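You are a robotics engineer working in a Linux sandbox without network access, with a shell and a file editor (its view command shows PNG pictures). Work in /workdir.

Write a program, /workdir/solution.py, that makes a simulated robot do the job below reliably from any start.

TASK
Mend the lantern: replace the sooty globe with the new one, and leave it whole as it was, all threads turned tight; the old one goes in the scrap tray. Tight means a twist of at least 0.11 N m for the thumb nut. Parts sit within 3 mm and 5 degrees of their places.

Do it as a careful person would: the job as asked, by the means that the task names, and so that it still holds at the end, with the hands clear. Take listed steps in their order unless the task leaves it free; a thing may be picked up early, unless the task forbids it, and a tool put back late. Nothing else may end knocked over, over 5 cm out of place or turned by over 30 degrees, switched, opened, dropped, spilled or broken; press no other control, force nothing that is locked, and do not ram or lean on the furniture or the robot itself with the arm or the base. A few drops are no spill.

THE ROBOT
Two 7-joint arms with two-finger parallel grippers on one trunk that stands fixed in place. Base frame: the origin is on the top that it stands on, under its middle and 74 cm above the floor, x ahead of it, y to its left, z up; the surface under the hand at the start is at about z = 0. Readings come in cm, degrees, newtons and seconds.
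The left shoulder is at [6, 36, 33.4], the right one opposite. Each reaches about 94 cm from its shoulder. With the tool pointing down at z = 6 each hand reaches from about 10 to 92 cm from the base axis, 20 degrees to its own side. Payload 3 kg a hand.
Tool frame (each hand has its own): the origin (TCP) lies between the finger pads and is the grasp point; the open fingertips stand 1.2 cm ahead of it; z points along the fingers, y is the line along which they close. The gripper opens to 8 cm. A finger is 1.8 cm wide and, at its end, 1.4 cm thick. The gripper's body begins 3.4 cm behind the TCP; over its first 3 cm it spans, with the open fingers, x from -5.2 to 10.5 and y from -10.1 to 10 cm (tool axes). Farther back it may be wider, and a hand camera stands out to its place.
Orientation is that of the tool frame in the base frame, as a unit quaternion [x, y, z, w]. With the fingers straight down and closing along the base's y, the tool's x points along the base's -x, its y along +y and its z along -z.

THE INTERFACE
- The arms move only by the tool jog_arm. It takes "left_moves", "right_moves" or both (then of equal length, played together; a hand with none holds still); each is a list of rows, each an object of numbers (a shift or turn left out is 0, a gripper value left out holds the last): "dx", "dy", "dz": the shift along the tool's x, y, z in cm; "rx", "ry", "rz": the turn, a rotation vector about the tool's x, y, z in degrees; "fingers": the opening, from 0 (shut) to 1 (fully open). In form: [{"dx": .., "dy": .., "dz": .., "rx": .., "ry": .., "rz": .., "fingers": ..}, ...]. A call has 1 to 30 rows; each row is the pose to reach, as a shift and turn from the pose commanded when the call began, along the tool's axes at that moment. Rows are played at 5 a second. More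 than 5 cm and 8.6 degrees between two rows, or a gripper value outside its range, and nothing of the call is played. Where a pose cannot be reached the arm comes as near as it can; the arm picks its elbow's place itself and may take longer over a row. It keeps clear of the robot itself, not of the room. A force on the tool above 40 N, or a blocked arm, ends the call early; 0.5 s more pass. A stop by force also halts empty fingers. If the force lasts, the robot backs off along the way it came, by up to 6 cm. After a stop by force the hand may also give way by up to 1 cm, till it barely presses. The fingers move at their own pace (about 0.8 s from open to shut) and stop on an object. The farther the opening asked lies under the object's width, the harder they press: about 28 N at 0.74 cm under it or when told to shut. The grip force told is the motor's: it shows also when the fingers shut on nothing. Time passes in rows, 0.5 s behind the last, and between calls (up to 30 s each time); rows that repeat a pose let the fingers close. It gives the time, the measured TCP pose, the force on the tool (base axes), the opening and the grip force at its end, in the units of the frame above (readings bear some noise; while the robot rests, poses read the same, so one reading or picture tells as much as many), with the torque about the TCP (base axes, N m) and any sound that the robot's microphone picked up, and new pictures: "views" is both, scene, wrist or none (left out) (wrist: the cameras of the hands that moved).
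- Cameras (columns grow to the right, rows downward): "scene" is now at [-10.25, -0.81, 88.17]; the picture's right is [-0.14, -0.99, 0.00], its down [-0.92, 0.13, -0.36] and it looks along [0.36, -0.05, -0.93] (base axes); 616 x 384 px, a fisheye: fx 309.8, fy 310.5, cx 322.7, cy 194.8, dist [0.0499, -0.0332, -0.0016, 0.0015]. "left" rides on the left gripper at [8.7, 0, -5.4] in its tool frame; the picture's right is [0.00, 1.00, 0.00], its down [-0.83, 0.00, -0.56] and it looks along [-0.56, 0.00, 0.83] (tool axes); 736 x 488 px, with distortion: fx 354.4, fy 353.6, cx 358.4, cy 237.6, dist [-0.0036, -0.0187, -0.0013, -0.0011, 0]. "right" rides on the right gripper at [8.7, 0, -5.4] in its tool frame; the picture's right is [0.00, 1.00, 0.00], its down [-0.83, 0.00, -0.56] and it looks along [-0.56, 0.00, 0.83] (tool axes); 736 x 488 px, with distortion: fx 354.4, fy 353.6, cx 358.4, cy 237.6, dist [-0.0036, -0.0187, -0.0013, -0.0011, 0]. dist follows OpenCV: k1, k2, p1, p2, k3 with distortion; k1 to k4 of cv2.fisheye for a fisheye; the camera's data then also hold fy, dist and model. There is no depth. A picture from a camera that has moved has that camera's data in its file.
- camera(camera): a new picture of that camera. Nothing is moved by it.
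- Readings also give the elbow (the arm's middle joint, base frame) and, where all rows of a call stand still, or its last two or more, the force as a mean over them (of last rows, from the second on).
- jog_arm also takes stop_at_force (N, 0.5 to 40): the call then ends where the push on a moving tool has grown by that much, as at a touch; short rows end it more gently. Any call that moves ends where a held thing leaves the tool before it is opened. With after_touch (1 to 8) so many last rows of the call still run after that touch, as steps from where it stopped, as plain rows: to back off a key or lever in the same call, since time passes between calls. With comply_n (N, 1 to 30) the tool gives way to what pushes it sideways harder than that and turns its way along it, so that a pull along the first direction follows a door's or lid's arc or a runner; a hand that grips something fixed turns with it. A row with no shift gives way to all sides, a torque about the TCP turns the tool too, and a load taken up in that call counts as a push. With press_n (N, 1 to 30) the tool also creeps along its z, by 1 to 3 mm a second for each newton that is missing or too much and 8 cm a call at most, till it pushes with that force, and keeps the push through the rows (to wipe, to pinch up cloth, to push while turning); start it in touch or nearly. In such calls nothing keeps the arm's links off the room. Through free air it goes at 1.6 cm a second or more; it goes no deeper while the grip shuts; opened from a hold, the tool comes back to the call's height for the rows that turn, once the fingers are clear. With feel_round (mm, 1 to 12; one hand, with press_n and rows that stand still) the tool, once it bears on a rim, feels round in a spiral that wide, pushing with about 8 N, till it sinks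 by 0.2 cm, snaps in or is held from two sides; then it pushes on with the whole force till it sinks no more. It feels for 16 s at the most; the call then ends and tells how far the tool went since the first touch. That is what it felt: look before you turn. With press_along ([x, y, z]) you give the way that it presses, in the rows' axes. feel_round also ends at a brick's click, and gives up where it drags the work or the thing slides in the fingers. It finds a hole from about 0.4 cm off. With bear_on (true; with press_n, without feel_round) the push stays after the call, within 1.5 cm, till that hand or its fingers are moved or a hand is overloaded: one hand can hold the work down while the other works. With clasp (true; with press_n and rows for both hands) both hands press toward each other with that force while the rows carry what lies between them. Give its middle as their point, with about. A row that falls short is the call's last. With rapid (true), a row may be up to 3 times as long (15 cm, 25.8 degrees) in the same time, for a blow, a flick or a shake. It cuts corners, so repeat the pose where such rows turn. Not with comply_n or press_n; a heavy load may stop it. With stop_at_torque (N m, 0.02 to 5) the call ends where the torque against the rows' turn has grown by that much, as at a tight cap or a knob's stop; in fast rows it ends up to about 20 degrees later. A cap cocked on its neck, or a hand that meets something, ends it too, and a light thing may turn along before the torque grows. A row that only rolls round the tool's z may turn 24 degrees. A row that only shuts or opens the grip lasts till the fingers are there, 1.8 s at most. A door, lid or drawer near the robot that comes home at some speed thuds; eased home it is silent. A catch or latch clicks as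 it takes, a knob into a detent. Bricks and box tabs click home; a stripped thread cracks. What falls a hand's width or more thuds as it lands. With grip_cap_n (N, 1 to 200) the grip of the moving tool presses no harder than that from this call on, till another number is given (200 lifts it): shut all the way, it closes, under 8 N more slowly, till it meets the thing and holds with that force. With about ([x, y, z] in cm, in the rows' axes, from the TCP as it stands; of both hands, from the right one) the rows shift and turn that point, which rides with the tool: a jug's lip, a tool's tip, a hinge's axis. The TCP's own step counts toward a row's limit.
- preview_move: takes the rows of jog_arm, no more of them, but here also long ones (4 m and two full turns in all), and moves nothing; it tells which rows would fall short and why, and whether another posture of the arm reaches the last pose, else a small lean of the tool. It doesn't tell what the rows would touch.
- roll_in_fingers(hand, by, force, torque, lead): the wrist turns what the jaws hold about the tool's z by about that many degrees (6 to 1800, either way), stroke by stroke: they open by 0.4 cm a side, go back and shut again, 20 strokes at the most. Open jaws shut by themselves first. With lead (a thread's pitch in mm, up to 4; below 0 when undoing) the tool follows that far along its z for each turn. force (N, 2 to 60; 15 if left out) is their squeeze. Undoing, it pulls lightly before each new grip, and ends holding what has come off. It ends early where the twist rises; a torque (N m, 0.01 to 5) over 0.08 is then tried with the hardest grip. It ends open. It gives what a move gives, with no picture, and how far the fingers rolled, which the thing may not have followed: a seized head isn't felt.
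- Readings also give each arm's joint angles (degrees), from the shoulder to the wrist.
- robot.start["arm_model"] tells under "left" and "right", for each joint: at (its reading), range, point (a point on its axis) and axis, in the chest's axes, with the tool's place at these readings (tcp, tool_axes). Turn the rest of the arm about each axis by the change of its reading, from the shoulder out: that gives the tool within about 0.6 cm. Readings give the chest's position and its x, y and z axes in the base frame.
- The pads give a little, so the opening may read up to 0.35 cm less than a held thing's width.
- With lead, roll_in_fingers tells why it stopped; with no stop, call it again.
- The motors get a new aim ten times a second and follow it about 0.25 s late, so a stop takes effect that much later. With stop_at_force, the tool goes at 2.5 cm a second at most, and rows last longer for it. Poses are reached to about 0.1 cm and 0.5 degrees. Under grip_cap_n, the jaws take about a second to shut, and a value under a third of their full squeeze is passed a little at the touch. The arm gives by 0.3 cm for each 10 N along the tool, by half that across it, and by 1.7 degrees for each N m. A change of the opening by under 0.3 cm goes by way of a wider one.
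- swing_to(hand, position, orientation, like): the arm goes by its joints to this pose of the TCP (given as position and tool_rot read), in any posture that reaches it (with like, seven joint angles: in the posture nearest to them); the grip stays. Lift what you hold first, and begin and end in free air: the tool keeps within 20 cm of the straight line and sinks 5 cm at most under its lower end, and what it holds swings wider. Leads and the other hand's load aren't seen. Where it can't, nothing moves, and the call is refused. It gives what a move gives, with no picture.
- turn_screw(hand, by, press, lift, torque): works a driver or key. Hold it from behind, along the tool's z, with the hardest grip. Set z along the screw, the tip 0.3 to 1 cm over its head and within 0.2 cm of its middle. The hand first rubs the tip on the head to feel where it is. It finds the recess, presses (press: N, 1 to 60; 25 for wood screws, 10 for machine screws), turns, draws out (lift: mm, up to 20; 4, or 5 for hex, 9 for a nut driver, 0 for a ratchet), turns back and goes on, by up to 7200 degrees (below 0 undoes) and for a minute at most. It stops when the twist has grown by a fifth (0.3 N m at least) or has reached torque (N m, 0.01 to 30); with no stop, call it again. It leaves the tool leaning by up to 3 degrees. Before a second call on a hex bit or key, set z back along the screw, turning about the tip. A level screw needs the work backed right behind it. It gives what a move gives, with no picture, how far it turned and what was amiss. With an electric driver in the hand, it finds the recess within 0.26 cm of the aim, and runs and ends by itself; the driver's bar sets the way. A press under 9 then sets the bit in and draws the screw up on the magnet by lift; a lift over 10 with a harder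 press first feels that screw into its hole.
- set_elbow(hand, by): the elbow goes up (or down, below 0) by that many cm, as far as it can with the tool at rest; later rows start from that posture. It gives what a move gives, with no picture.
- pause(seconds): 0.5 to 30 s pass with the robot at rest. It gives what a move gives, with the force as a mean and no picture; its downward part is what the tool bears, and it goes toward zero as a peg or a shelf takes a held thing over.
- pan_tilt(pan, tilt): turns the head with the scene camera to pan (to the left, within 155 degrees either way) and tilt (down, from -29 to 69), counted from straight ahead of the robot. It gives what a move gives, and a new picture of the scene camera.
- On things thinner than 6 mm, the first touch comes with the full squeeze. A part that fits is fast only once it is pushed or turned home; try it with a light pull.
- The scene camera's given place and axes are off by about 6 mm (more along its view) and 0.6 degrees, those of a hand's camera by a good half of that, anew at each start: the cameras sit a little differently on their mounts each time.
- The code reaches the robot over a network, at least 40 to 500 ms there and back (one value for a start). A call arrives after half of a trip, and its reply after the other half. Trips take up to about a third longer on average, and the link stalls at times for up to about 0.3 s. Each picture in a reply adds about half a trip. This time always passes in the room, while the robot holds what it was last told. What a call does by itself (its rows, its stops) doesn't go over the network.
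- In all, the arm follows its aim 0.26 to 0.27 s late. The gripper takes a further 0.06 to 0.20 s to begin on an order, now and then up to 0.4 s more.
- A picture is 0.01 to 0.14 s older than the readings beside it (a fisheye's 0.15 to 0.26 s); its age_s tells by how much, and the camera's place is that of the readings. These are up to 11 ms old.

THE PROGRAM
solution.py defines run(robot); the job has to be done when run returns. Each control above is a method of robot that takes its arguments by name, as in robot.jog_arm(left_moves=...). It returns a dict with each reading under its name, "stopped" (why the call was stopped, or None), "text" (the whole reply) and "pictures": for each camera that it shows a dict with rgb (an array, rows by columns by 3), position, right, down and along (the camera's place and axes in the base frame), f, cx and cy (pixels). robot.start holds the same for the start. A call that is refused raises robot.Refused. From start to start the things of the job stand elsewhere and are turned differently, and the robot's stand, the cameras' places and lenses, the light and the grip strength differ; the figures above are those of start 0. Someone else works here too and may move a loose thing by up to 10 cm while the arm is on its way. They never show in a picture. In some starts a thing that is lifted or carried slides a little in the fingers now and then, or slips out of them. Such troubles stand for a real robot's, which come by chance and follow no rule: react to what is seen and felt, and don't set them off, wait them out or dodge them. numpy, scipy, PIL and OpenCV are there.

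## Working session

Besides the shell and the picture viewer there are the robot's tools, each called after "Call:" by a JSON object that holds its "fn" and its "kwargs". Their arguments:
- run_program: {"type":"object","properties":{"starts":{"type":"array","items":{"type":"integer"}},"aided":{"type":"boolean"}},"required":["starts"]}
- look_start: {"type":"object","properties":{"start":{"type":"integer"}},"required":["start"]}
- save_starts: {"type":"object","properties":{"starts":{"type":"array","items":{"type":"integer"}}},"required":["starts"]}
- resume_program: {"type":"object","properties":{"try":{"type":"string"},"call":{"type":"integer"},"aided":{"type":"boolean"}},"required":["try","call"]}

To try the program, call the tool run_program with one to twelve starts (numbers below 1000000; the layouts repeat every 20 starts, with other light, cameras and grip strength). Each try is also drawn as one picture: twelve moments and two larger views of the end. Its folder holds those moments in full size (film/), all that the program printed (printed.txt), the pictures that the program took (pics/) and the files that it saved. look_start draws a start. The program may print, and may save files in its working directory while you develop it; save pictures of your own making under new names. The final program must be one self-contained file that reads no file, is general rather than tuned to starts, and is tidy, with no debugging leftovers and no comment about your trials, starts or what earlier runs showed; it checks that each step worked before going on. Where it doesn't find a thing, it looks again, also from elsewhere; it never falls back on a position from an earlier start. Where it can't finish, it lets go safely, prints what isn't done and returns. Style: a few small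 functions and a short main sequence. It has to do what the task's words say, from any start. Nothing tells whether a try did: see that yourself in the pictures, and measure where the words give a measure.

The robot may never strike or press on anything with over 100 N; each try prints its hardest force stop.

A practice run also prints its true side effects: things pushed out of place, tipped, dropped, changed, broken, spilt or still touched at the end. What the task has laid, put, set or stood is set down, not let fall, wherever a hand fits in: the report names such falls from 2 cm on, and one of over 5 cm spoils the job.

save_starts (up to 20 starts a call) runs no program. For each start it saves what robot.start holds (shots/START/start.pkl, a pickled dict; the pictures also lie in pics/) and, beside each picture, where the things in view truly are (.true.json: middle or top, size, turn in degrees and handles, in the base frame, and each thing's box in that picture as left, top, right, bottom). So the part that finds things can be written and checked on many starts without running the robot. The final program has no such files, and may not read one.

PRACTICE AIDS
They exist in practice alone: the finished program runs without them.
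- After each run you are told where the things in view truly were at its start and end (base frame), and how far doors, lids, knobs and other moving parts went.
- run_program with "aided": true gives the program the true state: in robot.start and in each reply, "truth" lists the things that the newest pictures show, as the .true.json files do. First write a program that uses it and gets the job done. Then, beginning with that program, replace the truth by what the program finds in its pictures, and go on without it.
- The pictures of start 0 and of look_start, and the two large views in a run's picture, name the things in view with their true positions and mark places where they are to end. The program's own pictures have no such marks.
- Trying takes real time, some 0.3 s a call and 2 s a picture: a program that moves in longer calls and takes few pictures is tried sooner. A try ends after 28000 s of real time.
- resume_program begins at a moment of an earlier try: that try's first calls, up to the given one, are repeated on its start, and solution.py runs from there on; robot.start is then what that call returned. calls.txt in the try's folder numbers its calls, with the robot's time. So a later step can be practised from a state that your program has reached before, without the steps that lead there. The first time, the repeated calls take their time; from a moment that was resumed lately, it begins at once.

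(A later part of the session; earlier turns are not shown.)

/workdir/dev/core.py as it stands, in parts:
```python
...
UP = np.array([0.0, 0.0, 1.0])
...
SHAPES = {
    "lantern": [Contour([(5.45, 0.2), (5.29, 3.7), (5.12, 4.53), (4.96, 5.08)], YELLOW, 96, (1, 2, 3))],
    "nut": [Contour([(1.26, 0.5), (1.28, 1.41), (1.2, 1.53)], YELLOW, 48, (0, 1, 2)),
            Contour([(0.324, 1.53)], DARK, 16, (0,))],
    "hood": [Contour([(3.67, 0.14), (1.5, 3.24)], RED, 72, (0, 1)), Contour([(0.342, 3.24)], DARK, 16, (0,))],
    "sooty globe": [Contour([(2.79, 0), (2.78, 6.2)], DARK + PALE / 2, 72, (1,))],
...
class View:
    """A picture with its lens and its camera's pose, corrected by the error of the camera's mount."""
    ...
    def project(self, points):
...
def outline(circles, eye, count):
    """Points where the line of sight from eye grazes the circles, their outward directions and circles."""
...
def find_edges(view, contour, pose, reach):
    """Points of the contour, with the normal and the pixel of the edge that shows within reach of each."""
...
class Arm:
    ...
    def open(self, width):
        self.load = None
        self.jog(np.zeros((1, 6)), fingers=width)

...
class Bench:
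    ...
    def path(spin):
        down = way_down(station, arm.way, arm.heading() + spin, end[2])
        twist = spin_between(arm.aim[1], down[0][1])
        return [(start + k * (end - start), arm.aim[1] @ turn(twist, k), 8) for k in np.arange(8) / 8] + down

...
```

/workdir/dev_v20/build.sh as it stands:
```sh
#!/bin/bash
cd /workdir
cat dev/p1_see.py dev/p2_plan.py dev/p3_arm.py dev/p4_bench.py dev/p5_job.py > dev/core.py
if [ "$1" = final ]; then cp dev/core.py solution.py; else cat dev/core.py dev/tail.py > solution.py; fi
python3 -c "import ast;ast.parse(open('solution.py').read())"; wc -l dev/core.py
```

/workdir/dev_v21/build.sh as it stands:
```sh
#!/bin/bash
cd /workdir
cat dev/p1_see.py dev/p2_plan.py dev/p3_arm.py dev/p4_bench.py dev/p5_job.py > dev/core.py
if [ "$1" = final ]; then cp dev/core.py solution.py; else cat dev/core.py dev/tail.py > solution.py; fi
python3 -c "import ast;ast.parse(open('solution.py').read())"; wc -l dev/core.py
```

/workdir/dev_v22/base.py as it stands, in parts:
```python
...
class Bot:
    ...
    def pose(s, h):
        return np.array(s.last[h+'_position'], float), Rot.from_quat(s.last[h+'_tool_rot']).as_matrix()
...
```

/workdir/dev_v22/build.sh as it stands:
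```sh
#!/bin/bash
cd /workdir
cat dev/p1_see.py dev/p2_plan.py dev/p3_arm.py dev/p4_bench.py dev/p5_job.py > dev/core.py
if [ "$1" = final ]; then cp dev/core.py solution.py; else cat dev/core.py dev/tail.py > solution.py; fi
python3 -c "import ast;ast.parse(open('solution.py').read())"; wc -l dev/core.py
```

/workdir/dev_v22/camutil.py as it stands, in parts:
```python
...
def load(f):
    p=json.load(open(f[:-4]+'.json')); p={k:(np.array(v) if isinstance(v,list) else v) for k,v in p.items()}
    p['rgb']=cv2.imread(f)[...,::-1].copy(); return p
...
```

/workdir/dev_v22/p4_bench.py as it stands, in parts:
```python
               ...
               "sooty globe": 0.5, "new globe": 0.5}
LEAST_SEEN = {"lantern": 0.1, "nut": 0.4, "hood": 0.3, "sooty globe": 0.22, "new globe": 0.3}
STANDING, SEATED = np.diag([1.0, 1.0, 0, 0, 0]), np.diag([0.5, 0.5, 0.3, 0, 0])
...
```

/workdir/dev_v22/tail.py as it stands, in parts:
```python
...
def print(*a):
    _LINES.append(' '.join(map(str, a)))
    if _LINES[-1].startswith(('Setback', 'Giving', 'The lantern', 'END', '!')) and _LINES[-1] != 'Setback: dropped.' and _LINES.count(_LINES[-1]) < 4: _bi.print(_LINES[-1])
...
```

```bash
cd /workdir; n=$(grep -n "Setback" runs/029_start69/log.txt | head -1 | cut -d: -f1); sed -n "$((n-14)),$((n+16))p" runs/029_start69/log.txt | cut -c1-190
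```

```text
        fit calibrate v[10, 11, 12, 13, 14, 15] lantern [22.08 -6.1   0.    0.    0.  ] seen 0.24 err [-0.02  0.1  -0.05] tilt 0 yaw -131.0
        fit calibrate v[10, 11, 12, 13, 14, 15] hood [22.06 -6.12 16.1   0.    0.  ] seen 0.67 err [-0.04  0.08  0.  ] tilt 0 yaw -131.0
        fit calibrate v[10, 11, 12, 13, 14, 15] nut [22.05 -6.13 19.32  0.    0.  ] seen 0.73 err [-0.05  0.07 -0.03] tilt 0 yaw -131.0
        mount [-0.15 -0.48 -0.42 -0.11  0.08  0.18]
 41   86.2 r open<free_hands          p[22.02 -6.19 24.53] F[-0.5 -0.1  0.3] Mz0.0 w8.01 g0.1 q7 -41 
 42   88.1 r rise<free_hands          p[22.06 -6.48 36.04] F[-0.1  0.5  0.8] Mz0.02 w8.01 g0.1 q7 -42 
   options nut [('right', 0, 0), ('left', 0, 0)] [np.float64(5.6)]
 43   89.8 r open<reach_for           p[22.07 -6.47 36.03] F[-0.6 -0.1  0.4] Mz0.01 w8.01 g0.1 q7 -42 
 44   91.3 r swing<go_over            p[22.1  -6.1  36.03] F[ 0.  -0.3  0.1] Mz-0.04 w8.01 g0.0 q7 -32 
 46   92.8 r move_toward<approach     p[22.09 -6.1  36.04] F[-0.2 -0.1 -1. ] Mz0.01 w8.01 g0.0 q7 -32 
        fit examine v[16] lantern [22.1 -6.1  0.   0.   0. ] seen 0.22 err [ 0.    0.1  -0.05] tilt 0 yaw -131.0
      sight v16 call 47 lantern True score 0.45 [22.1 -6.1  0. ] lie 0 0.0 true [22.1  -6.2   0.05] tilt 0
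        fit examine v[16] nut [21.99 -5.98 18.99  0.    0.  ] seen 0.38 err [-0.11  0.22 -0.36] tilt 0 yaw -131.0
      sight v16 call 47 nut False score 0.76 [22.1 -6.1 19.3] lie 0 None true [22.1  -6.2  19.35] tilt 0
Setback: the nut isn't where it was.
 48   94.4 r open<free_hands          p[22.09 -6.1  36.04] F[-0.3  0.3  0.1] Mz-0.02 w8.01 g0.1 q7 -32 
        fit examine v[17] lantern [22.11 -6.11  0.    0.    0.  ] seen 0.22 err [ 0.01  0.09 -0.05] tilt 0 yaw -131.0
      sight v17 call 49 lantern True score 0.45 [22.11 -6.11  0.  ] lie 0 0.0 true [22.1  -6.2   0.05] tilt 0
      sight v17 call 49 tray False score 0.14 [ 28. -26.   0.] lie None 100 true [ 28.5 -26.9   0. ] tilt None
        fit examine v[17] nut [21.99 -6.   19.    0.    0.  ] seen 0.36 err [-0.11  0.2  -0.35] tilt 0 yaw -131.0
      sight v17 call 49 nut False score 0.77 None lie 0 None true [22.1  -6.2  19.35] tilt 0
 50  106.9 r swing<park               p[ 14.19 -96.36  47.5 ] F[0.9 1.1 0.4] Mz0.0 w8.01 g0.0 q7 -0 
      sight v18 call 52 leaflet True score 0.63 [ 59.5 -21.    0. ] lie None -92 
      sight v18 call 52 lantern True score 0.52 [23.91 -6.11  0.  ] lie 0 0.0 true [22.1  -6.2   0.05] tilt 0
      sight v18 call 52 tray True score 1.00 [ 29. -27.   0.] lie None 100 true [ 28.5 -26.9   0. ] tilt None
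      sight v18 call 52 nut False score 0.16 None lie 0 None true [22.1  -6.2  19.35] tilt 0
      sight v19 call 54 leaflet True score 0.63 [ 59.5 -21.    0. ] lie None -92 
      sight v19 call 54 lantern True score 0.50 [23.31 -6.11  0.  ] lie 0 0.0 true [22.1  -6.2   0.05] tilt 0
      sight v19 call 54 tray True score 1.00 [ 28. -26.   0.] lie None 100 true [ 28.5 -26.9   0. ] tilt None
      sight v19 call 54 nut False score 0.14 None lie 0 None true [22.1  -6.2  19.35] tilt 0
      sight v20 call 56 leaflet True score 0.64 [ 59.5 -21.    0. ] lie None -92 
```

```bash
cd /workdir; n=$(grep -n "Setback" runs/029_start69/log.txt | head -1 | cut -d: -f1); sed -n "$((n+16)),$((n+44))p" runs/029_start69/log.txt | cut -c1-170; cat /tmp/vw.py; cat /tmp/ovl2.py; grep -h "fit .* nut \[.* 19\.\|fit .* nut \[.* 18\." runs/029_*/log.txt | grep examine | awk '{for(i=1;i<=NF;i++) if($i=="seen") print $(i+1)}' | sort -n | head -20 | tr '\n' ' '
```

```text
      sight v20 call 56 leaflet True score 0.64 [ 59.5 -21.    0. ] lie None -92 
      sight v20 call 56 lantern True score 0.52 [23.91 -6.11  0.  ] lie 0 0.0 true [22.1  -6.2   0.05] tilt 0
      sight v20 call 56 tray True score 1.00 [ 29. -27.   0.] lie None 100 true [ 28.5 -26.9   0. ] tilt None
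      sight v20 call 56 nut False score 0.17 None lie 0 None true [22.1  -6.2  19.35] tilt 0
 57  134.1 l swing<lookouts           p[41.98 13.95 35.95] F[ 0.1  0.8 -0.4] Mz-0.02 w8.0 g0.0 q7 0 
        fit examine v[21] lantern [22.25 -5.9   0.    0.    0.  ] seen 0.25 err [ 0.15  0.3  -0.05] tilt 0 yaw -131.0
      sight v21 call 58 lantern True score 0.33 [22.25 -5.9   0.  ] lie 0 0.0 true [22.1  -6.2   0.05] tilt 0
      sight v21 call 58 tray True score 0.66 [ 29. -25.   0.] lie None 110 true [ 28.5 -26.9   0. ] tilt None
      sight v21 call 58 nut False score 0.12 None lie 0 None true [22.1  -6.2  19.35] tilt 0
 59  143.1 l swing<lookouts           p[26.    0.   36.01] F[ 0.  -1.  -0.1] Mz-0.03 w8.0 g0.1 q7 -0 
        fit examine v[22] lantern [22.09 -6.2   0.    0.    0.  ] seen 0.18 err [-0.01 -0.   -0.05] tilt 0 yaw -131.0
      sight v22 call 60 lantern True score 0.45 [22.09 -6.2   0.  ] lie 0 0.0 true [22.1  -6.2   0.05] tilt 0
      sight v22 call 60 tray True score 0.60 [ 29. -25.   0.] lie None 110 true [ 28.5 -26.9   0. ] tilt None
        fit examine v[22] nut [22.09 -6.23 19.11  0.    0.  ] seen 0.70 err [-0.01 -0.03 -0.24] tilt 0 yaw -131.0
      sight v22 call 60 nut True score 0.88 [22.09 -6.23 19.11] lie 0 0.0 true [22.1  -6.2  19.35] tilt 0
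   options nut [('left', 0, 0), ('right', 0, 0)] [np.float64(6.0)]
 61  149.7 l open<reach_for           p[26.    0.   36.02] F[-0.2 -0.7  0.8] Mz0.01 w8.0 g0.0 q7 -0 
 62  151.8 l swing<go_over            p[22.12 -6.23 35.98] F[-0.8 -0.3  0.7] Mz-0.03 w8.0 g0.0 q7 -40 
 64  153.2 l move_toward<approach     p[22.13 -6.23 35.97] F[-1.   0.4 -0.7] Mz0.01 w8.0 g0.1 q7 -40 
        fit examine v[23] lantern [22.13 -6.1   0.    0.    0.  ] seen 0.24 err [ 0.03  0.1  -0.05] tilt 0 yaw -131.0
      sight v23 call 65 lantern True score 0.49 [22.13 -6.1   0.  ] lie 0 0.0 true [22.1  -6.2   0.05] tilt 0
        fit examine v[23] nut [22.09 -6.23 19.11  0.    0.  ] seen 0.64 err [-0.01 -0.03 -0.24] tilt 0 yaw -131.0
      sight v23 call 65 nut True score 0.90 [22.09 -6.23 19.11] lie 0 0.0 true [22.1  -6.2  19.35] tilt 0
 66  155.7 l move_toward<approach     p[21.85 -6.07 25.41] F[ 0.  -0.2  0.3] Mz-0.02 w8.0 g0.0 q7 -40 
        fit examine v[24] lantern [22.12 -6.13  0.    0.    0.  ] seen 0.28 err [ 0.02  0.07 -0.05] tilt 0 yaw -131.0
      sight v24 call 67 lantern True score 0.53 [22.12 -6.13  0.  ] lie 0 0.0 true [22.1  -6.2   0.05] tilt 0
        fit examine v[24] nut [22.11 -6.16 19.29  0.    0.  ] seen 0.88 err [ 0.01  0.04 -0.06] tilt 0 yaw -131.0
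      sight v24 call 67 nut True score 0.92 [22.11 -6.16 19.29] lie 0 0.0 true [22.1  -6.2  19.35] tilt 0
 68  157.7 l open<close_in            p[21.85 -6.07 25.43] F[0.6 0.1 0.3] Mz0.0 w4.6 g0.1 q7 -40 
import pickle,sys,cv2,numpy as np
d=sys.argv[1]; ids=[int(x) for x in sys.argv[3:]]
L=pickle.load(open(d+'/log.pkl','rb'))
ims=[]
for i in ids:
    v=L['views'][i]; im=cv2.imdecode(v['rgb'],1)[...,::-1].copy()
    im=cv2.resize(im,(736,488)); cv2.putText(im,f"v{i} {v['camera']}",(5,20),0,0.7,(0,0,255),2); ims.append(im)
while len(ims)%2: ims.append(0*ims[0])
cv2.imwrite(sys.argv[2],np.vstack([np.hstack(ims[k:k+2]) for k in range(0,len(ims),2)]))
import pickle,sys,cv2,numpy as np
sys.path.insert(0,'dev')
from core import *
N={'nut':'thumb nut'}
tiles=[]
for spec in sys.argv[2:]:
    d,name,ids=spec.split(':'); L=pickle.load(open(f'runs/{d}/log.pkl','rb'))
    mounts={}
    for e in L['events']:
        if e[0]=='sight' and e[2].any(): mounts[L['views'][e[1]]['camera']]=e[2]
    for i in map(int,ids.split(',')):
        v=dict(L['views'][i]); v['rgb']=cv2.imdecode(v['rgb'],1); t=v['truth'][N.get(name,name)]
        V=View(v,mounts.get(v['camera'],np.zeros(6))); c=np.array(t['centre'])
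        tl=(0,)+BODIES[name].tilts; tilt=tl[int(np.argmin(np.abs(np.array(tl)-t['tilt'])))]
        sc,p,_,h=match_silhouette(V,name,at(c,0),tilt)
        u=V.project(c); r=max(t['size'])*0.8*v['f']/np.linalg.norm(c-V.eye)+4
        M=np.array([[150/r,0,150-u[0]*150/r],[0,150/r,150-u[1]*150/r]])
        im=cv2.warpAffine(v['rgb'][...,::-1].copy(),M,(300,300),flags=cv2.INTER_CUBIC)
        sh=cv2.warpAffine(V.tone@SHAPES[name][0].colour,M,(300,300),flags=cv2.INTER_CUBIC)
        sh=cv2.cvtColor(np.uint8(np.clip((sh-np.median(sh))*50+60,0,255)),cv2.COLOR_GRAY2BGR)
        prof=np.array(BODIES[name].profile)
        rings=prof[:,None,:1]*turn(UP,range(0,360,6))[:,:,0]+(prof[:,None,1:]-prof[-1,1]/2)*UP
        px=V.project(p+UP*middle_height(name,tilt)+rings@tipped(tilt,h).T)@M[:,:2].T+M[:,2]
        for x in (im,sh):
            for ring in px: cv2.polylines(x,[np.int32(ring*16)],True,(0,255,0),1,cv2.LINE_AA,4)
        cv2.putText(im,f"v{i} t{t['tilt']} s{sc:.2f} h{h:.0f}",(2,14),0,0.5,(255,0,0),1); tiles+= [im,sh]
while len(tiles)%6: tiles.append(0*tiles[0])
cv2.imwrite(sys.argv[1],np.vstack([np.hstack(tiles[k:k+6]) for k in range(0,len(tiles),6)]))
0.36 0.38 0.62 0.62 0.62 0.64 0.64 0.64 0.66 0.66 0.66 0.70 0.73 0.73 0.75 0.80 0.83 0.83 0.83 0.83 
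```

```bash
cd /workdir; cat > /tmp/nutv.py <<'EOF'
import pickle,sys,cv2,numpy as np
sys.path.insert(0,'dev')
from core import *
tiles=[]
for spec in sys.argv[2:]:
    d,ids=spec.split(':'); L=pickle.load(open(f'runs/{d}/log.pkl','rb'))
    for i in map(int,ids.split(',')):
        e=[e for e in L['events'] if e[0]=='fit' and e[1]==[i] and e[3][0][0]=='nut'][0]
        v=dict(L['views'][i]); v['rgb']=cv2.imdecode(v['rgb'],1)
        V=View(v,e[2]); pose=e[5][0]; c=pose[:3]+UP
        u=V.project(c); r=2.5*v['f']/np.linalg.norm(c-V.eye)
        M=np.array([[200/r,0,200-u[0]*200/r],[0,200/r,200-u[1]*200/r]])
        im=cv2.warpAffine(v['rgb'][...,::-1].copy(),M,(400,400),flags=cv2.INTER_CUBIC)
        for con in SHAPES['nut']:
            pts,n,px=find_edges(V,con,pose,2.5)
            for p in V.project(outline(con.circles,V.eye-pose[:3],con.count)[0]+pose[:3])@M[:,:2].T+M[:,2]: cv2.circle(im,tuple(np.int32(p)),2,(0,255,0),-1)
            for p in px@M[:,:2].T+M[:,2]: cv2.circle(im,tuple(np.int32(p)),2,(255,0,0),-1)
        cv2.putText(im,f"{d} v{i} seen {e[6][0]:.2f}",(2,14),0,0.5,(255,255,255),1); tiles.append(im)
cv2.imwrite(sys.argv[1],np.hstack(tiles))
EOF
OMP_NUM_THREADS=1 python3 /tmp/nutv.py /tmp/n.png 029_start69:16,23,24
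```

```text
(no output)
```

View /tmp/n.png

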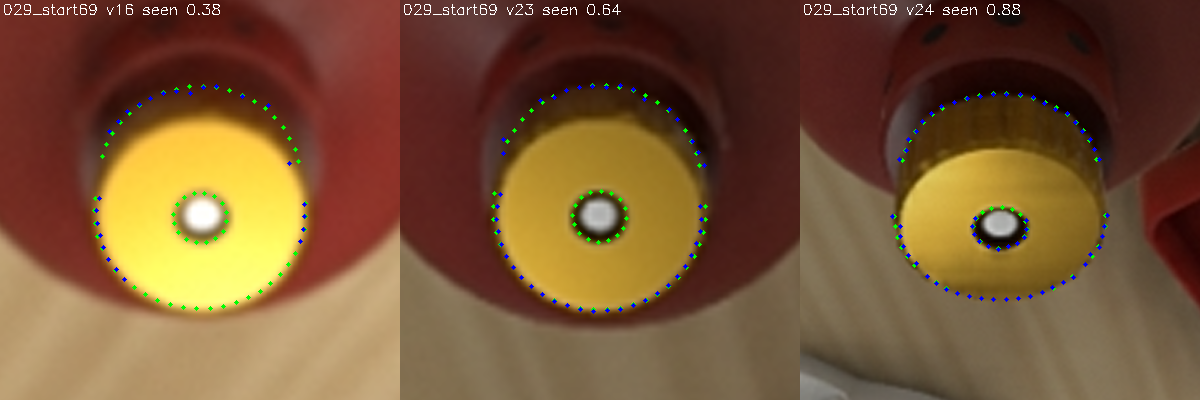

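```bash
cd /workdir; cat > /tmp/seen.py <<'EOF'
import re,glob,sys,numpy as np
from collections import defaultdict
good=defaultdict(list); bad=defaultdict(list)
for f in sorted(glob.glob('runs/02[2-9]*/log.txt')+glob.glob('runs/03*/log.txt')):
    for l in open(f):
        m=re.match(r'\s+fit (\w+) v\[([\d, ]+)\] ([a-z ]+) \[([^\]]*)\] seen ([\d.]+)\s*(?:err \[([^\]]*)\] tilt (\S+))?',l)
        if not m or m[1] in('calibrate',): continue
        z=float(m[4].split()[2]); key=(m[3],m[1],'up' if z>5 else 'table')
        if m[6] is None: bad[key].append((float(m[5]),f[5:16],m[2],'absent')); continue
        e=np.array(m[6].split(),float)
        ok=np.linalg.norm(e[:2])<0.7 and abs(e[2])<0.7 and (m[7] in('None',) or float(m[7])<12 or ('globe' in m[3] and float(m[7])>170))
        (good if ok else bad)[key].append((float(m[5]),f[5:16],m[2],round(float(np.linalg.norm(e)),1),m[7]))
for k in sorted(good):
    if len(sys.argv)>1 and sys.argv[1] not in k[0]: continue
    print(k,len(good[k]),'lowest',[g[0] for g in sorted(good[k])[:6]],'| bad',len(bad[k]),[b[0] for b in sorted(bad[k],key=lambda b:-b[0])[:8]])
EOF
python3 /tmp/seen.py
```

```text
('hood', 'examine', 'table') 295 lowest [0.28, 0.72, 0.77, 0.77, 0.78, 0.78] | bad 260 [0.41, 0.36, 0.35, 0.35, 0.35, 0.35, 0.35, 0.34]
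('hood', 'examine', 'up') 176 lowest [0.5, 0.5, 0.52, 0.55, 0.58, 0.62] | bad 0 []
('hood', 'pose_in_hand', 'up') 45 lowest [0.66, 0.72, 0.73, 0.82, 0.83, 0.83] | bad 0 []
('lantern', 'examine', 'table') 1362 lowest [0.0, 0.09, 0.1, 0.11, 0.11, 0.12] | bad 4 [0.2, 0.05, 0.04, 0.0]
('lantern', 'seat', 'table') 120 lowest [0.24, 0.24, 0.25, 0.25, 0.25, 0.26] | bad 0 []
('new globe', 'examine', 'table') 287 lowest [0.17, 0.33, 0.34, 0.44, 0.44, 0.44] | bad 105 [0.46, 0.43, 0.41, 0.36, 0.36, 0.34, 0.28, 0.25]
('new globe', 'examine', 'up') 72 lowest [0.44, 0.49, 0.5, 0.51, 0.52, 0.52] | bad 146 [0.67, 0.67, 0.67, 0.67, 0.66, 0.66, 0.66, 0.65]
('new globe', 'pose_in_hand', 'up') 64 lowest [0.45, 0.48, 0.49, 0.52, 0.52, 0.52] | bad 0 []
('nut', 'examine', 'table') 277 lowest [0.58, 0.59, 0.59, 0.61, 0.62, 0.64] | bad 127 [1.0, 1.0, 0.98, 0.97, 0.95, 0.95, 0.95, 0.92]
('nut', 'examine', 'up') 299 lowest [0.36, 0.38, 0.48, 0.48, 0.5, 0.52] | bad 0 []
('nut', 'pose_in_hand', 'up') 48 lowest [0.7, 0.73, 0.77, 0.78, 0.81, 0.81] | bad 0 []
('nut', 'regrip_nut', 'up') 1039 lowest [0.73, 0.73, 0.73, 0.75, 0.75, 0.77] | bad 0 []
('sooty globe', 'examine', 'table') 59 lowest [0.6, 0.62, 0.65, 0.67, 0.69, 0.72] | bad 44 [0.49, 0.49, 0.46, 0.44, 0.44, 0.44, 0.44, 0.43]
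('sooty globe', 'examine', 'up') 140 lowest [0.5, 0.58, 0.61, 0.64, 0.64, 0.65] | bad 5 [0.89, 0.83, 0.83, 0.81, 0.64]
```

```bash
cd /workdir; cat >> /tmp/seen.py <<'EOF'
print()
print([b for b in sorted(bad['nut','examine','table'],key=lambda b:-b[0]) if b[3]=='absent' or b[3]>2][:12])
print(sorted(bad['new globe','examine','up'],key=lambda b:-b[0])[::20])
print(sorted(good['lantern','examine','table'])[:14])
EOF
python3 /tmp/seen.py zzz
```

```text
[]
[(0.67, '026_start42', '67', 23.7, '90'), (0.56, '026_start48', '46', 20.5, '51'), (0.56, '028_start56', '47', 44.3, '90'), (0.54, '028_start43', '55', 24.0, '129'), (0.51, '026_start51', '66', 29.7, '90'), (0.22, '027_start57', '51', 'absent'), (0.11, '026_start51', '74', 29.7, '90'), (0.07, '026_start51', '44', 30.1, '90')]
[(0.0, '025_start42', '51', 0.4, '0'), (0.09, '025_start42', '72', 0.3, '0'), (0.1, '028_start43', '82', 0.5, '0'), (0.11, '026_start41', '77', 0.3, '0'), (0.11, '028_start43', '90', 0.1, '0'), (0.12, '027_start56', '67', 0.1, '0'), (0.12, '028_start43', '76', 0.2, '0'), (0.14, '026_start48', '28', 0.2, '0'), (0.16, '027_start40', '67', 0.1, '0'), (0.17, '027_start57', '47', 0.1, '0'), (0.17, '028_start56', '77', 0.1, '0'), (0.18, '025_start51', '108', 0.4, '0'), (0.18, '027_start57', '43', 0.1, '0'), (0.18, '029_start69', '22', 0.1, '0')]
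```

```bash
cd /workdir; for n in 530 672 754; do sed -n "$((n-7)),$((n+2))p" runs/029_start63/log.txt | cut -c1-200; echo ......; done
```

```text
369  733.4 l close_in<put_right       p[ 38.8  -30.13   6.66] F[0.1 0.4 0.1] Mz0.0 w7.98 g0.0 q7 71 
370  736.1 l close_in<put_right       p[ 38.77 -30.34   3.6 ] F[-0.2 -0.4  0. ] Mz-0.03 w7.98 g0.0 q7 72 
371  737.7 l close_on<put_right       p[ 38.77 -30.36   3.63] F[-0.3  0.2  0.2] Mz0.02 w7.04 g20.2 q7 72 
372  739.3 l lift<put_right           p[ 38.75 -30.24   4.6 ] F[-0.2 -0.3 -0.1] Mz-0.01 w7.04 g19.4 q7 72 
   options lantern [('right', 0, 0)] [np.float64(0.5)]
373  755.6 l rise<go_over             p[ 38.73 -29.88  36.05] F[ 0.1  0.9 -0.3] Mz-0.01 w3.08 g0.1 q7 64 heard: thud | stopped in row 12 (left hand): the held thing left the tool; the commanded pose i
374  759.4 l swing<go_over            p[35.   34.98 35.98] F[ 0.4 -0.3  0.6] Mz-0.05 w0.0 g0.1 q7 34 
Setback: the hood is no longer between the fingers.
375  761.1 l open<free_hands          p[35.02 34.96 35.97] F[-0.7 -0.2 -0.4] Mz0.01 w7.99 g0.0 q7 34 
        fit examine v[67] lantern [16.16 16.75  0.    0.    0.  ] seen 0.21 err [ 0.36  0.25 -0.05] tilt 0 yaw -85.0
......
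        match hood 0.66 [ 36.77 -27.86   0.  ] 123 165.0
      sight v82 call 443 hood True score 0.31 [ 36.77 -27.86   0.  ] lie 123 165.0 true [ 36.8 -27.9   0.6] tilt 122
444  903.7 r close_in<put_right       p[ 38.07 -28.13   6.16] F[-0.6  0.3 -0.1] Mz0.03 w7.98 g0.1 q7 16 
445  906.3 r close_in<put_right       p[ 37.92 -28.29   3.1 ] F[ 0.5 -0.9 -0.6] Mz0.05 w7.98 g0.1 q7 14 
446  908.3 r close_on<put_right       p[ 37.92 -28.3    3.11] F[-0.4  0.3  1. ] Mz0.04 w5.78 g17.8 q7 13 
447  909.5 r lift<put_right           p[ 37.85 -28.32   3.26] F[-0.4  0.3  3. ] Mz-0.01 w5.66 g20.1 q7 13 stopped in row 2 (right hand): the force on the tool changed by as much as was asked; the comm
448  911.0 r lift<put_right           p[ 37.91 -28.28   3.26] F[-0.5  0.6  0.7] Mz0.01 w5.63 g19.1 q7 13 stopped in row 3 (right hand): the force on the tool changed by as much as was asked; the comma
Setback: the hood doesn't come free.
449  912.4 r open<free_hands          p[ 37.9  -28.28   3.25] F[-0.1  0.5  0.4] Mz0.01 w8.0 g0.0 q7 13 
450  915.6 r rise<free_hands          p[ 38.02 -28.23  36.12] F[ 0.2 -0.2 -0.5] Mz0.02 w8.0 g0.0 q7 28 
......
      sight v92 call 493 hood True score 1.00 [35.18 35.47  0.  ] lie 0 0.0 true [35.2 35.5  0. ] tilt 0
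494 1017.9 l open<close_in            p[34.98 35.47  7.64] F[-0.3 -0.4  0. ] Mz0.02 w5.51 g0.0 q7 -63 
495 1019.1 l close_in<fetch           p[35.14 35.49  6.3 ] F[-0.3  0.6  0.3] Mz-0.01 w5.52 g0.1 q7 -68 
496 1021.8 l close_in<fetch           p[35.19 35.5   3.13] F[ 0.3 -0.7  0.6] Mz0.0 w5.52 g0.1 q7 -81 
497 1023.8 l close_on<put_on          p[35.19 35.5   3.13] F[-0.4 -0.2  1.1] Mz0.01 w3.09 g19.2 q7 -81 
498 1025.4 l lift<put_on              p[35.26 35.45  4.11] F[-0.3 -0.5 -1.2] Mz0.02 w3.09 g19.5 q7 -78 
499 1029.0 l rise<go_over             p[34.9  35.09 35.99] F[ 0.7  0.2 -0.7] Mz-0.03 w3.09 g18.5 q7 -52 
Setback: the left arm finds no way down to the lantern.
   options lantern [('right', 0, 0)] [np.float64(1.0)]
500 1038.5 l swing<go_over            p[ 37.99 -28.06  35.96] F[ 0.  -0.3 -0.1] Mz-0.02 w3.03 g17.1 q7 -179 
......
```

```bash
cd /workdir; python3 - <<'EOF'
import sys; sys.path.insert(0,'/tmp'); from ed import sub
sub('p4_bench.py','"lantern": 0.1, "nut": 0.4,','"lantern": 0.1, "nut": 0.3,')
EOF
dev/build.sh; grep -h -o "heard: [a-z ,]*" runs/022*/log.txt runs/023*/log.txt runs/029*/log.txt | sort | uniq -c; for d in runs/029*; do grep "snug_up" $d/log.txt | grep "roll<" | awk '{for(i=1;i<=NF;i++) if($i ~ /^Mz/) {v=substr($i,3); a=b; b=v; if(v>m) m=v}} END{printf "%s/%s max %s (%d) | ", a,b,m,NR}'; done
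```

```text
1272 dev/core.py
      2 heard: thud 
0.14/0.22 max 0.22 (18) | 0.19/0.16 max 0.19 (15) | 0.16/0.22 max 0.22 (12) | 0.19/0.16 max 0.19 (17) | 0.16/0.18 max 0.18 (12) | 0.15/0.2 max 0.2 (9) | 0.24/0.23 max 0.24 (19) | 0.2/0.16 max 0.2 (13) | 0.15/0.22 max 0.22 (5) | 0.23/0.2 max 0.23 (12) | 
```

View /workdir/runs/029_start63/film.png

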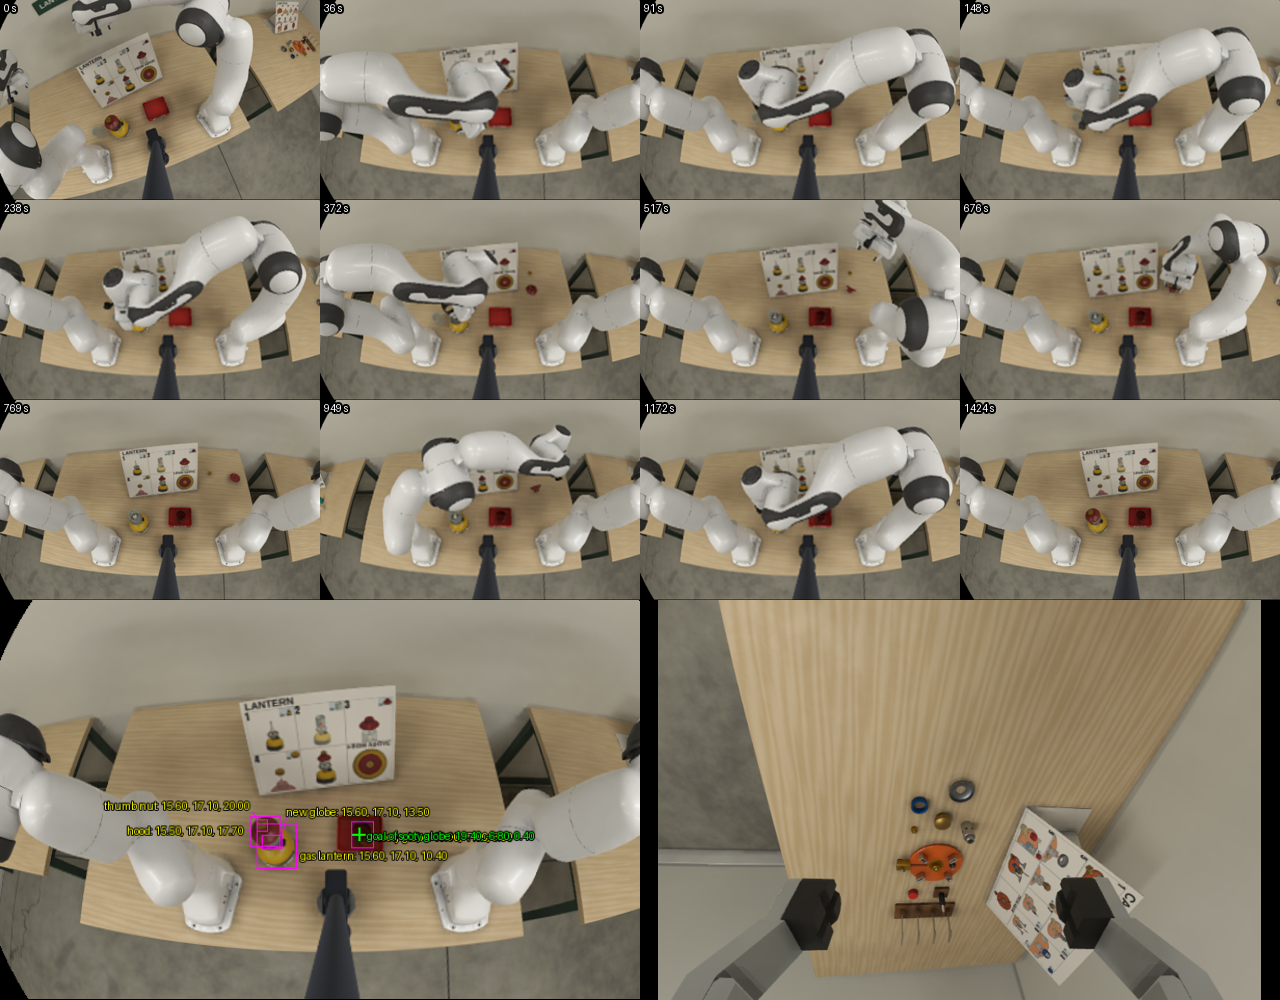

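```bash
cd /workdir; cat /tmp/snug.py; for d in runs/029*; do grep "snug_up\|TRUTH" $d/log.txt | awk '/TRUTH/{printf " [rel %s z %s]", $NF, $(NF-3); next} /close_on/{printf " |"} /roll</{for(i=1;i<=NF;i++) if($i ~ /^Mz/) printf " %d", substr($i,3)*100+0.5} END{print ""}'; done
```

```text
import sys,re
for d in sys.argv[1:]:
    L=open(d+'/log.txt').read().split('\n'); out=[]
    for l in L:
        if 'TRUTH' in l: out.append('['+l.split('rel')[1].strip()+' z'+l.split('nut')[1].split(',')[2].split(']')[0]+']')
        elif ' roll<snug_up' in l: out.append(re.search(r'Mz(\S+)',l).group(1).replace('0.','.'))
        elif ' close_on<regrip' in l and out: out.append('|g'+re.search(r' g(\S+)',l).group(1))
    print(d[5:],' '.join(out))
 [rel 158.0 z 20.0]] 3 3 8 7 10 7 15 9 4 3 -1 1 1 11 16 13 14 22 [rel 132.0 z 20.1]]
 [rel -137.0 z 20.0]] 3 12 14 10 15 10 17 10 9 7 5 1 8 19 16 [rel -156.0 z 20.1]]
 [rel 124.0 z 20.0]] 5 6 10 1 6 11 11 14 12 14 16 22 [rel 102.0 z 20.0]]
 [rel 122.0 z 20.0]] 8 3 6 7 6 4 2 5 2 2 4 8 11 5 13 19 16 [rel 98.0 z 20.1]]
 [rel -106.0 z 20.0]] 4 8 4 9 4 11 14 13 6 15 16 18 [rel -132.0 z 20.1]]
 [rel -24.0 z 20.1]] 7 5 7 9 10 11 10 15 20 [rel -46.0 z 20.0]]
 [rel 33.0 z 20.0]] 6 7 8 10 13 10 10 16 13 18 10 9 11 -7 12 15 7 24 23 [rel 6.0 z 20.1]]
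 [rel 101.0 z 20.0]] -2 7 6 7 9 5 7 8 10 14 11 20 16 [rel 76.0 z 20.1]]
 [rel 16.0 z 20.0]] 12 5 11 15 22 [rel 9.0 z 20.1]]
 [rel -163.0 z 20.0]] 0 0 5 3 8 6 17 10 5 7 23 20 [rel 176.0 z 20.1]]
```

```bash
cd /workdir; for d in runs/029* runs/023*; do grep "roll<unscrew" $d/log.txt | head -9 | awk '{for(i=1;i<=NF;i++) if($i ~ /^Mz/) printf " %d", substr($i,3)*100} END{print ""}'; done | paste - - ; head -30 dev/x2.py; grep -n "roll<run_down" runs/029_start60/log.txt | cut -c1-200 | tail -4
```

```text
 1 -19 -13 -15 -10 -8 0 1 1	 -5 -10 -15 -19 -13 -8 1 0 -1
 -15 -14 -11 -3 1 0 3 3 3	 -17 -20 -16 -8 -4 0 -4 0 1
 -20 -20 -13 -9 -6 3 -4 -1 0	 3 -21 -15 -12 -6 -1 1 5 1
 -2 -18 -10 -3 -1 0 -1 1 0	 -12 -15 -5 -5 -1 1 2 1 -2
 -5 1 -16 -19 -10 -6 3 4 4	 -13 -9 4 -16 -10 -10 -2 5 0
 -9 -20 -18 -11 -7 -6 -2 0 -2	 -9 -2 -17 -15 -10 -8 -3 3 0
 -13 -16 -13 -10 -7 -11 0 1 0	 -19 -15 -12 -4 0 -1 1 3 -3
 -11 -20 -17 -10 -9 0 3 3 -4	 -3 -18 -18 -13 -4 1 2 4 3
 -14 -14 -2 -21 -20 -9 3 0 0	 -13 -1 -17 -16 -18 -8 1 0 1
 -6 -21 -18 -9 -9 -5 3 2 1	 -19 -11 -11 -5 0 -3 2 -2 1
 -22 -18 -15 -11 -5 0 0 0 0	 -19 -12 -6 -5 -3 -3 -4 4 2

def _exp(robot):
    bench = Bench(robot); find(bench)
    bench.place.update({name: at(bench.place["lantern"], PARTS[name].seat) for name in ("sooty globe", "hood", "nut")})
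    calibrate(bench, bench.arms[0]); bench.arms[0].park(); arm = bench.arms[1]; calibrate(bench, arm)
    arm = reach_for(bench, 'nut')
    def truth():
        v = arm.view(); T = v.picture['truth']; l, n = T['gas lantern'], T['thumb nut']
        print('! TRUTH', l['centre'], l['yaw'], 'hood', T['hood']['yaw'], 'nut', n['centre'], n['yaw'], 'rel', (n['yaw'] - l['yaw'] + 180) % 360 - 180, 'F', arm.force, 'Mz', arm.moment[2])
    arm.roll(-arm.roll_room(-1))
    for k in range(5):
        truth(); arm.roll(min(68, arm.roll_room(1)))
    regrip_nut(bench, arm, 1); truth()
    for k in range(8):
        arm.roll(10, step=3); truth()
    arm.bear_down(-2); truth()
    for k in range(3):
        arm.roll(-10, step=3); truth()
    arm.bear_down(-4); truth()
    for k in range(3):
        arm.roll(10, step=3); truth()
    arm.bear_down(-8); truth()
    arm.bear_down(0); truth()
    arm.open(5); arm.rise(); truth(); arm.park()
_run = _exp
470:390  648.2 r roll<run_down            p[25.4   6.06 21.12] F[-0.2 -1.9  5.1] Mz0.01 w2.46 g29.8 q7 -59 
472:392  654.8 r roll<run_down            p[25.28  6.24 21.07] F[-3.8  0.1  8.5] Mz-0.02 w2.46 g30.0 q7 72 
473:393  656.2 r roll<run_down            p[25.23  6.27 21.04] F[-2.9  0.3  9.6] Mz0.02 w2.46 g29.6 q7 84 
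482:402  671.2 r roll<run_down            p[25.45  6.18 21.12] F[-0.9 -1.1  1.3] Mz0.04 w2.45 g30.3 q7 -168 stopped in row 4 (right hand): the torque grew by the amount asked; the commanded pose is no
```

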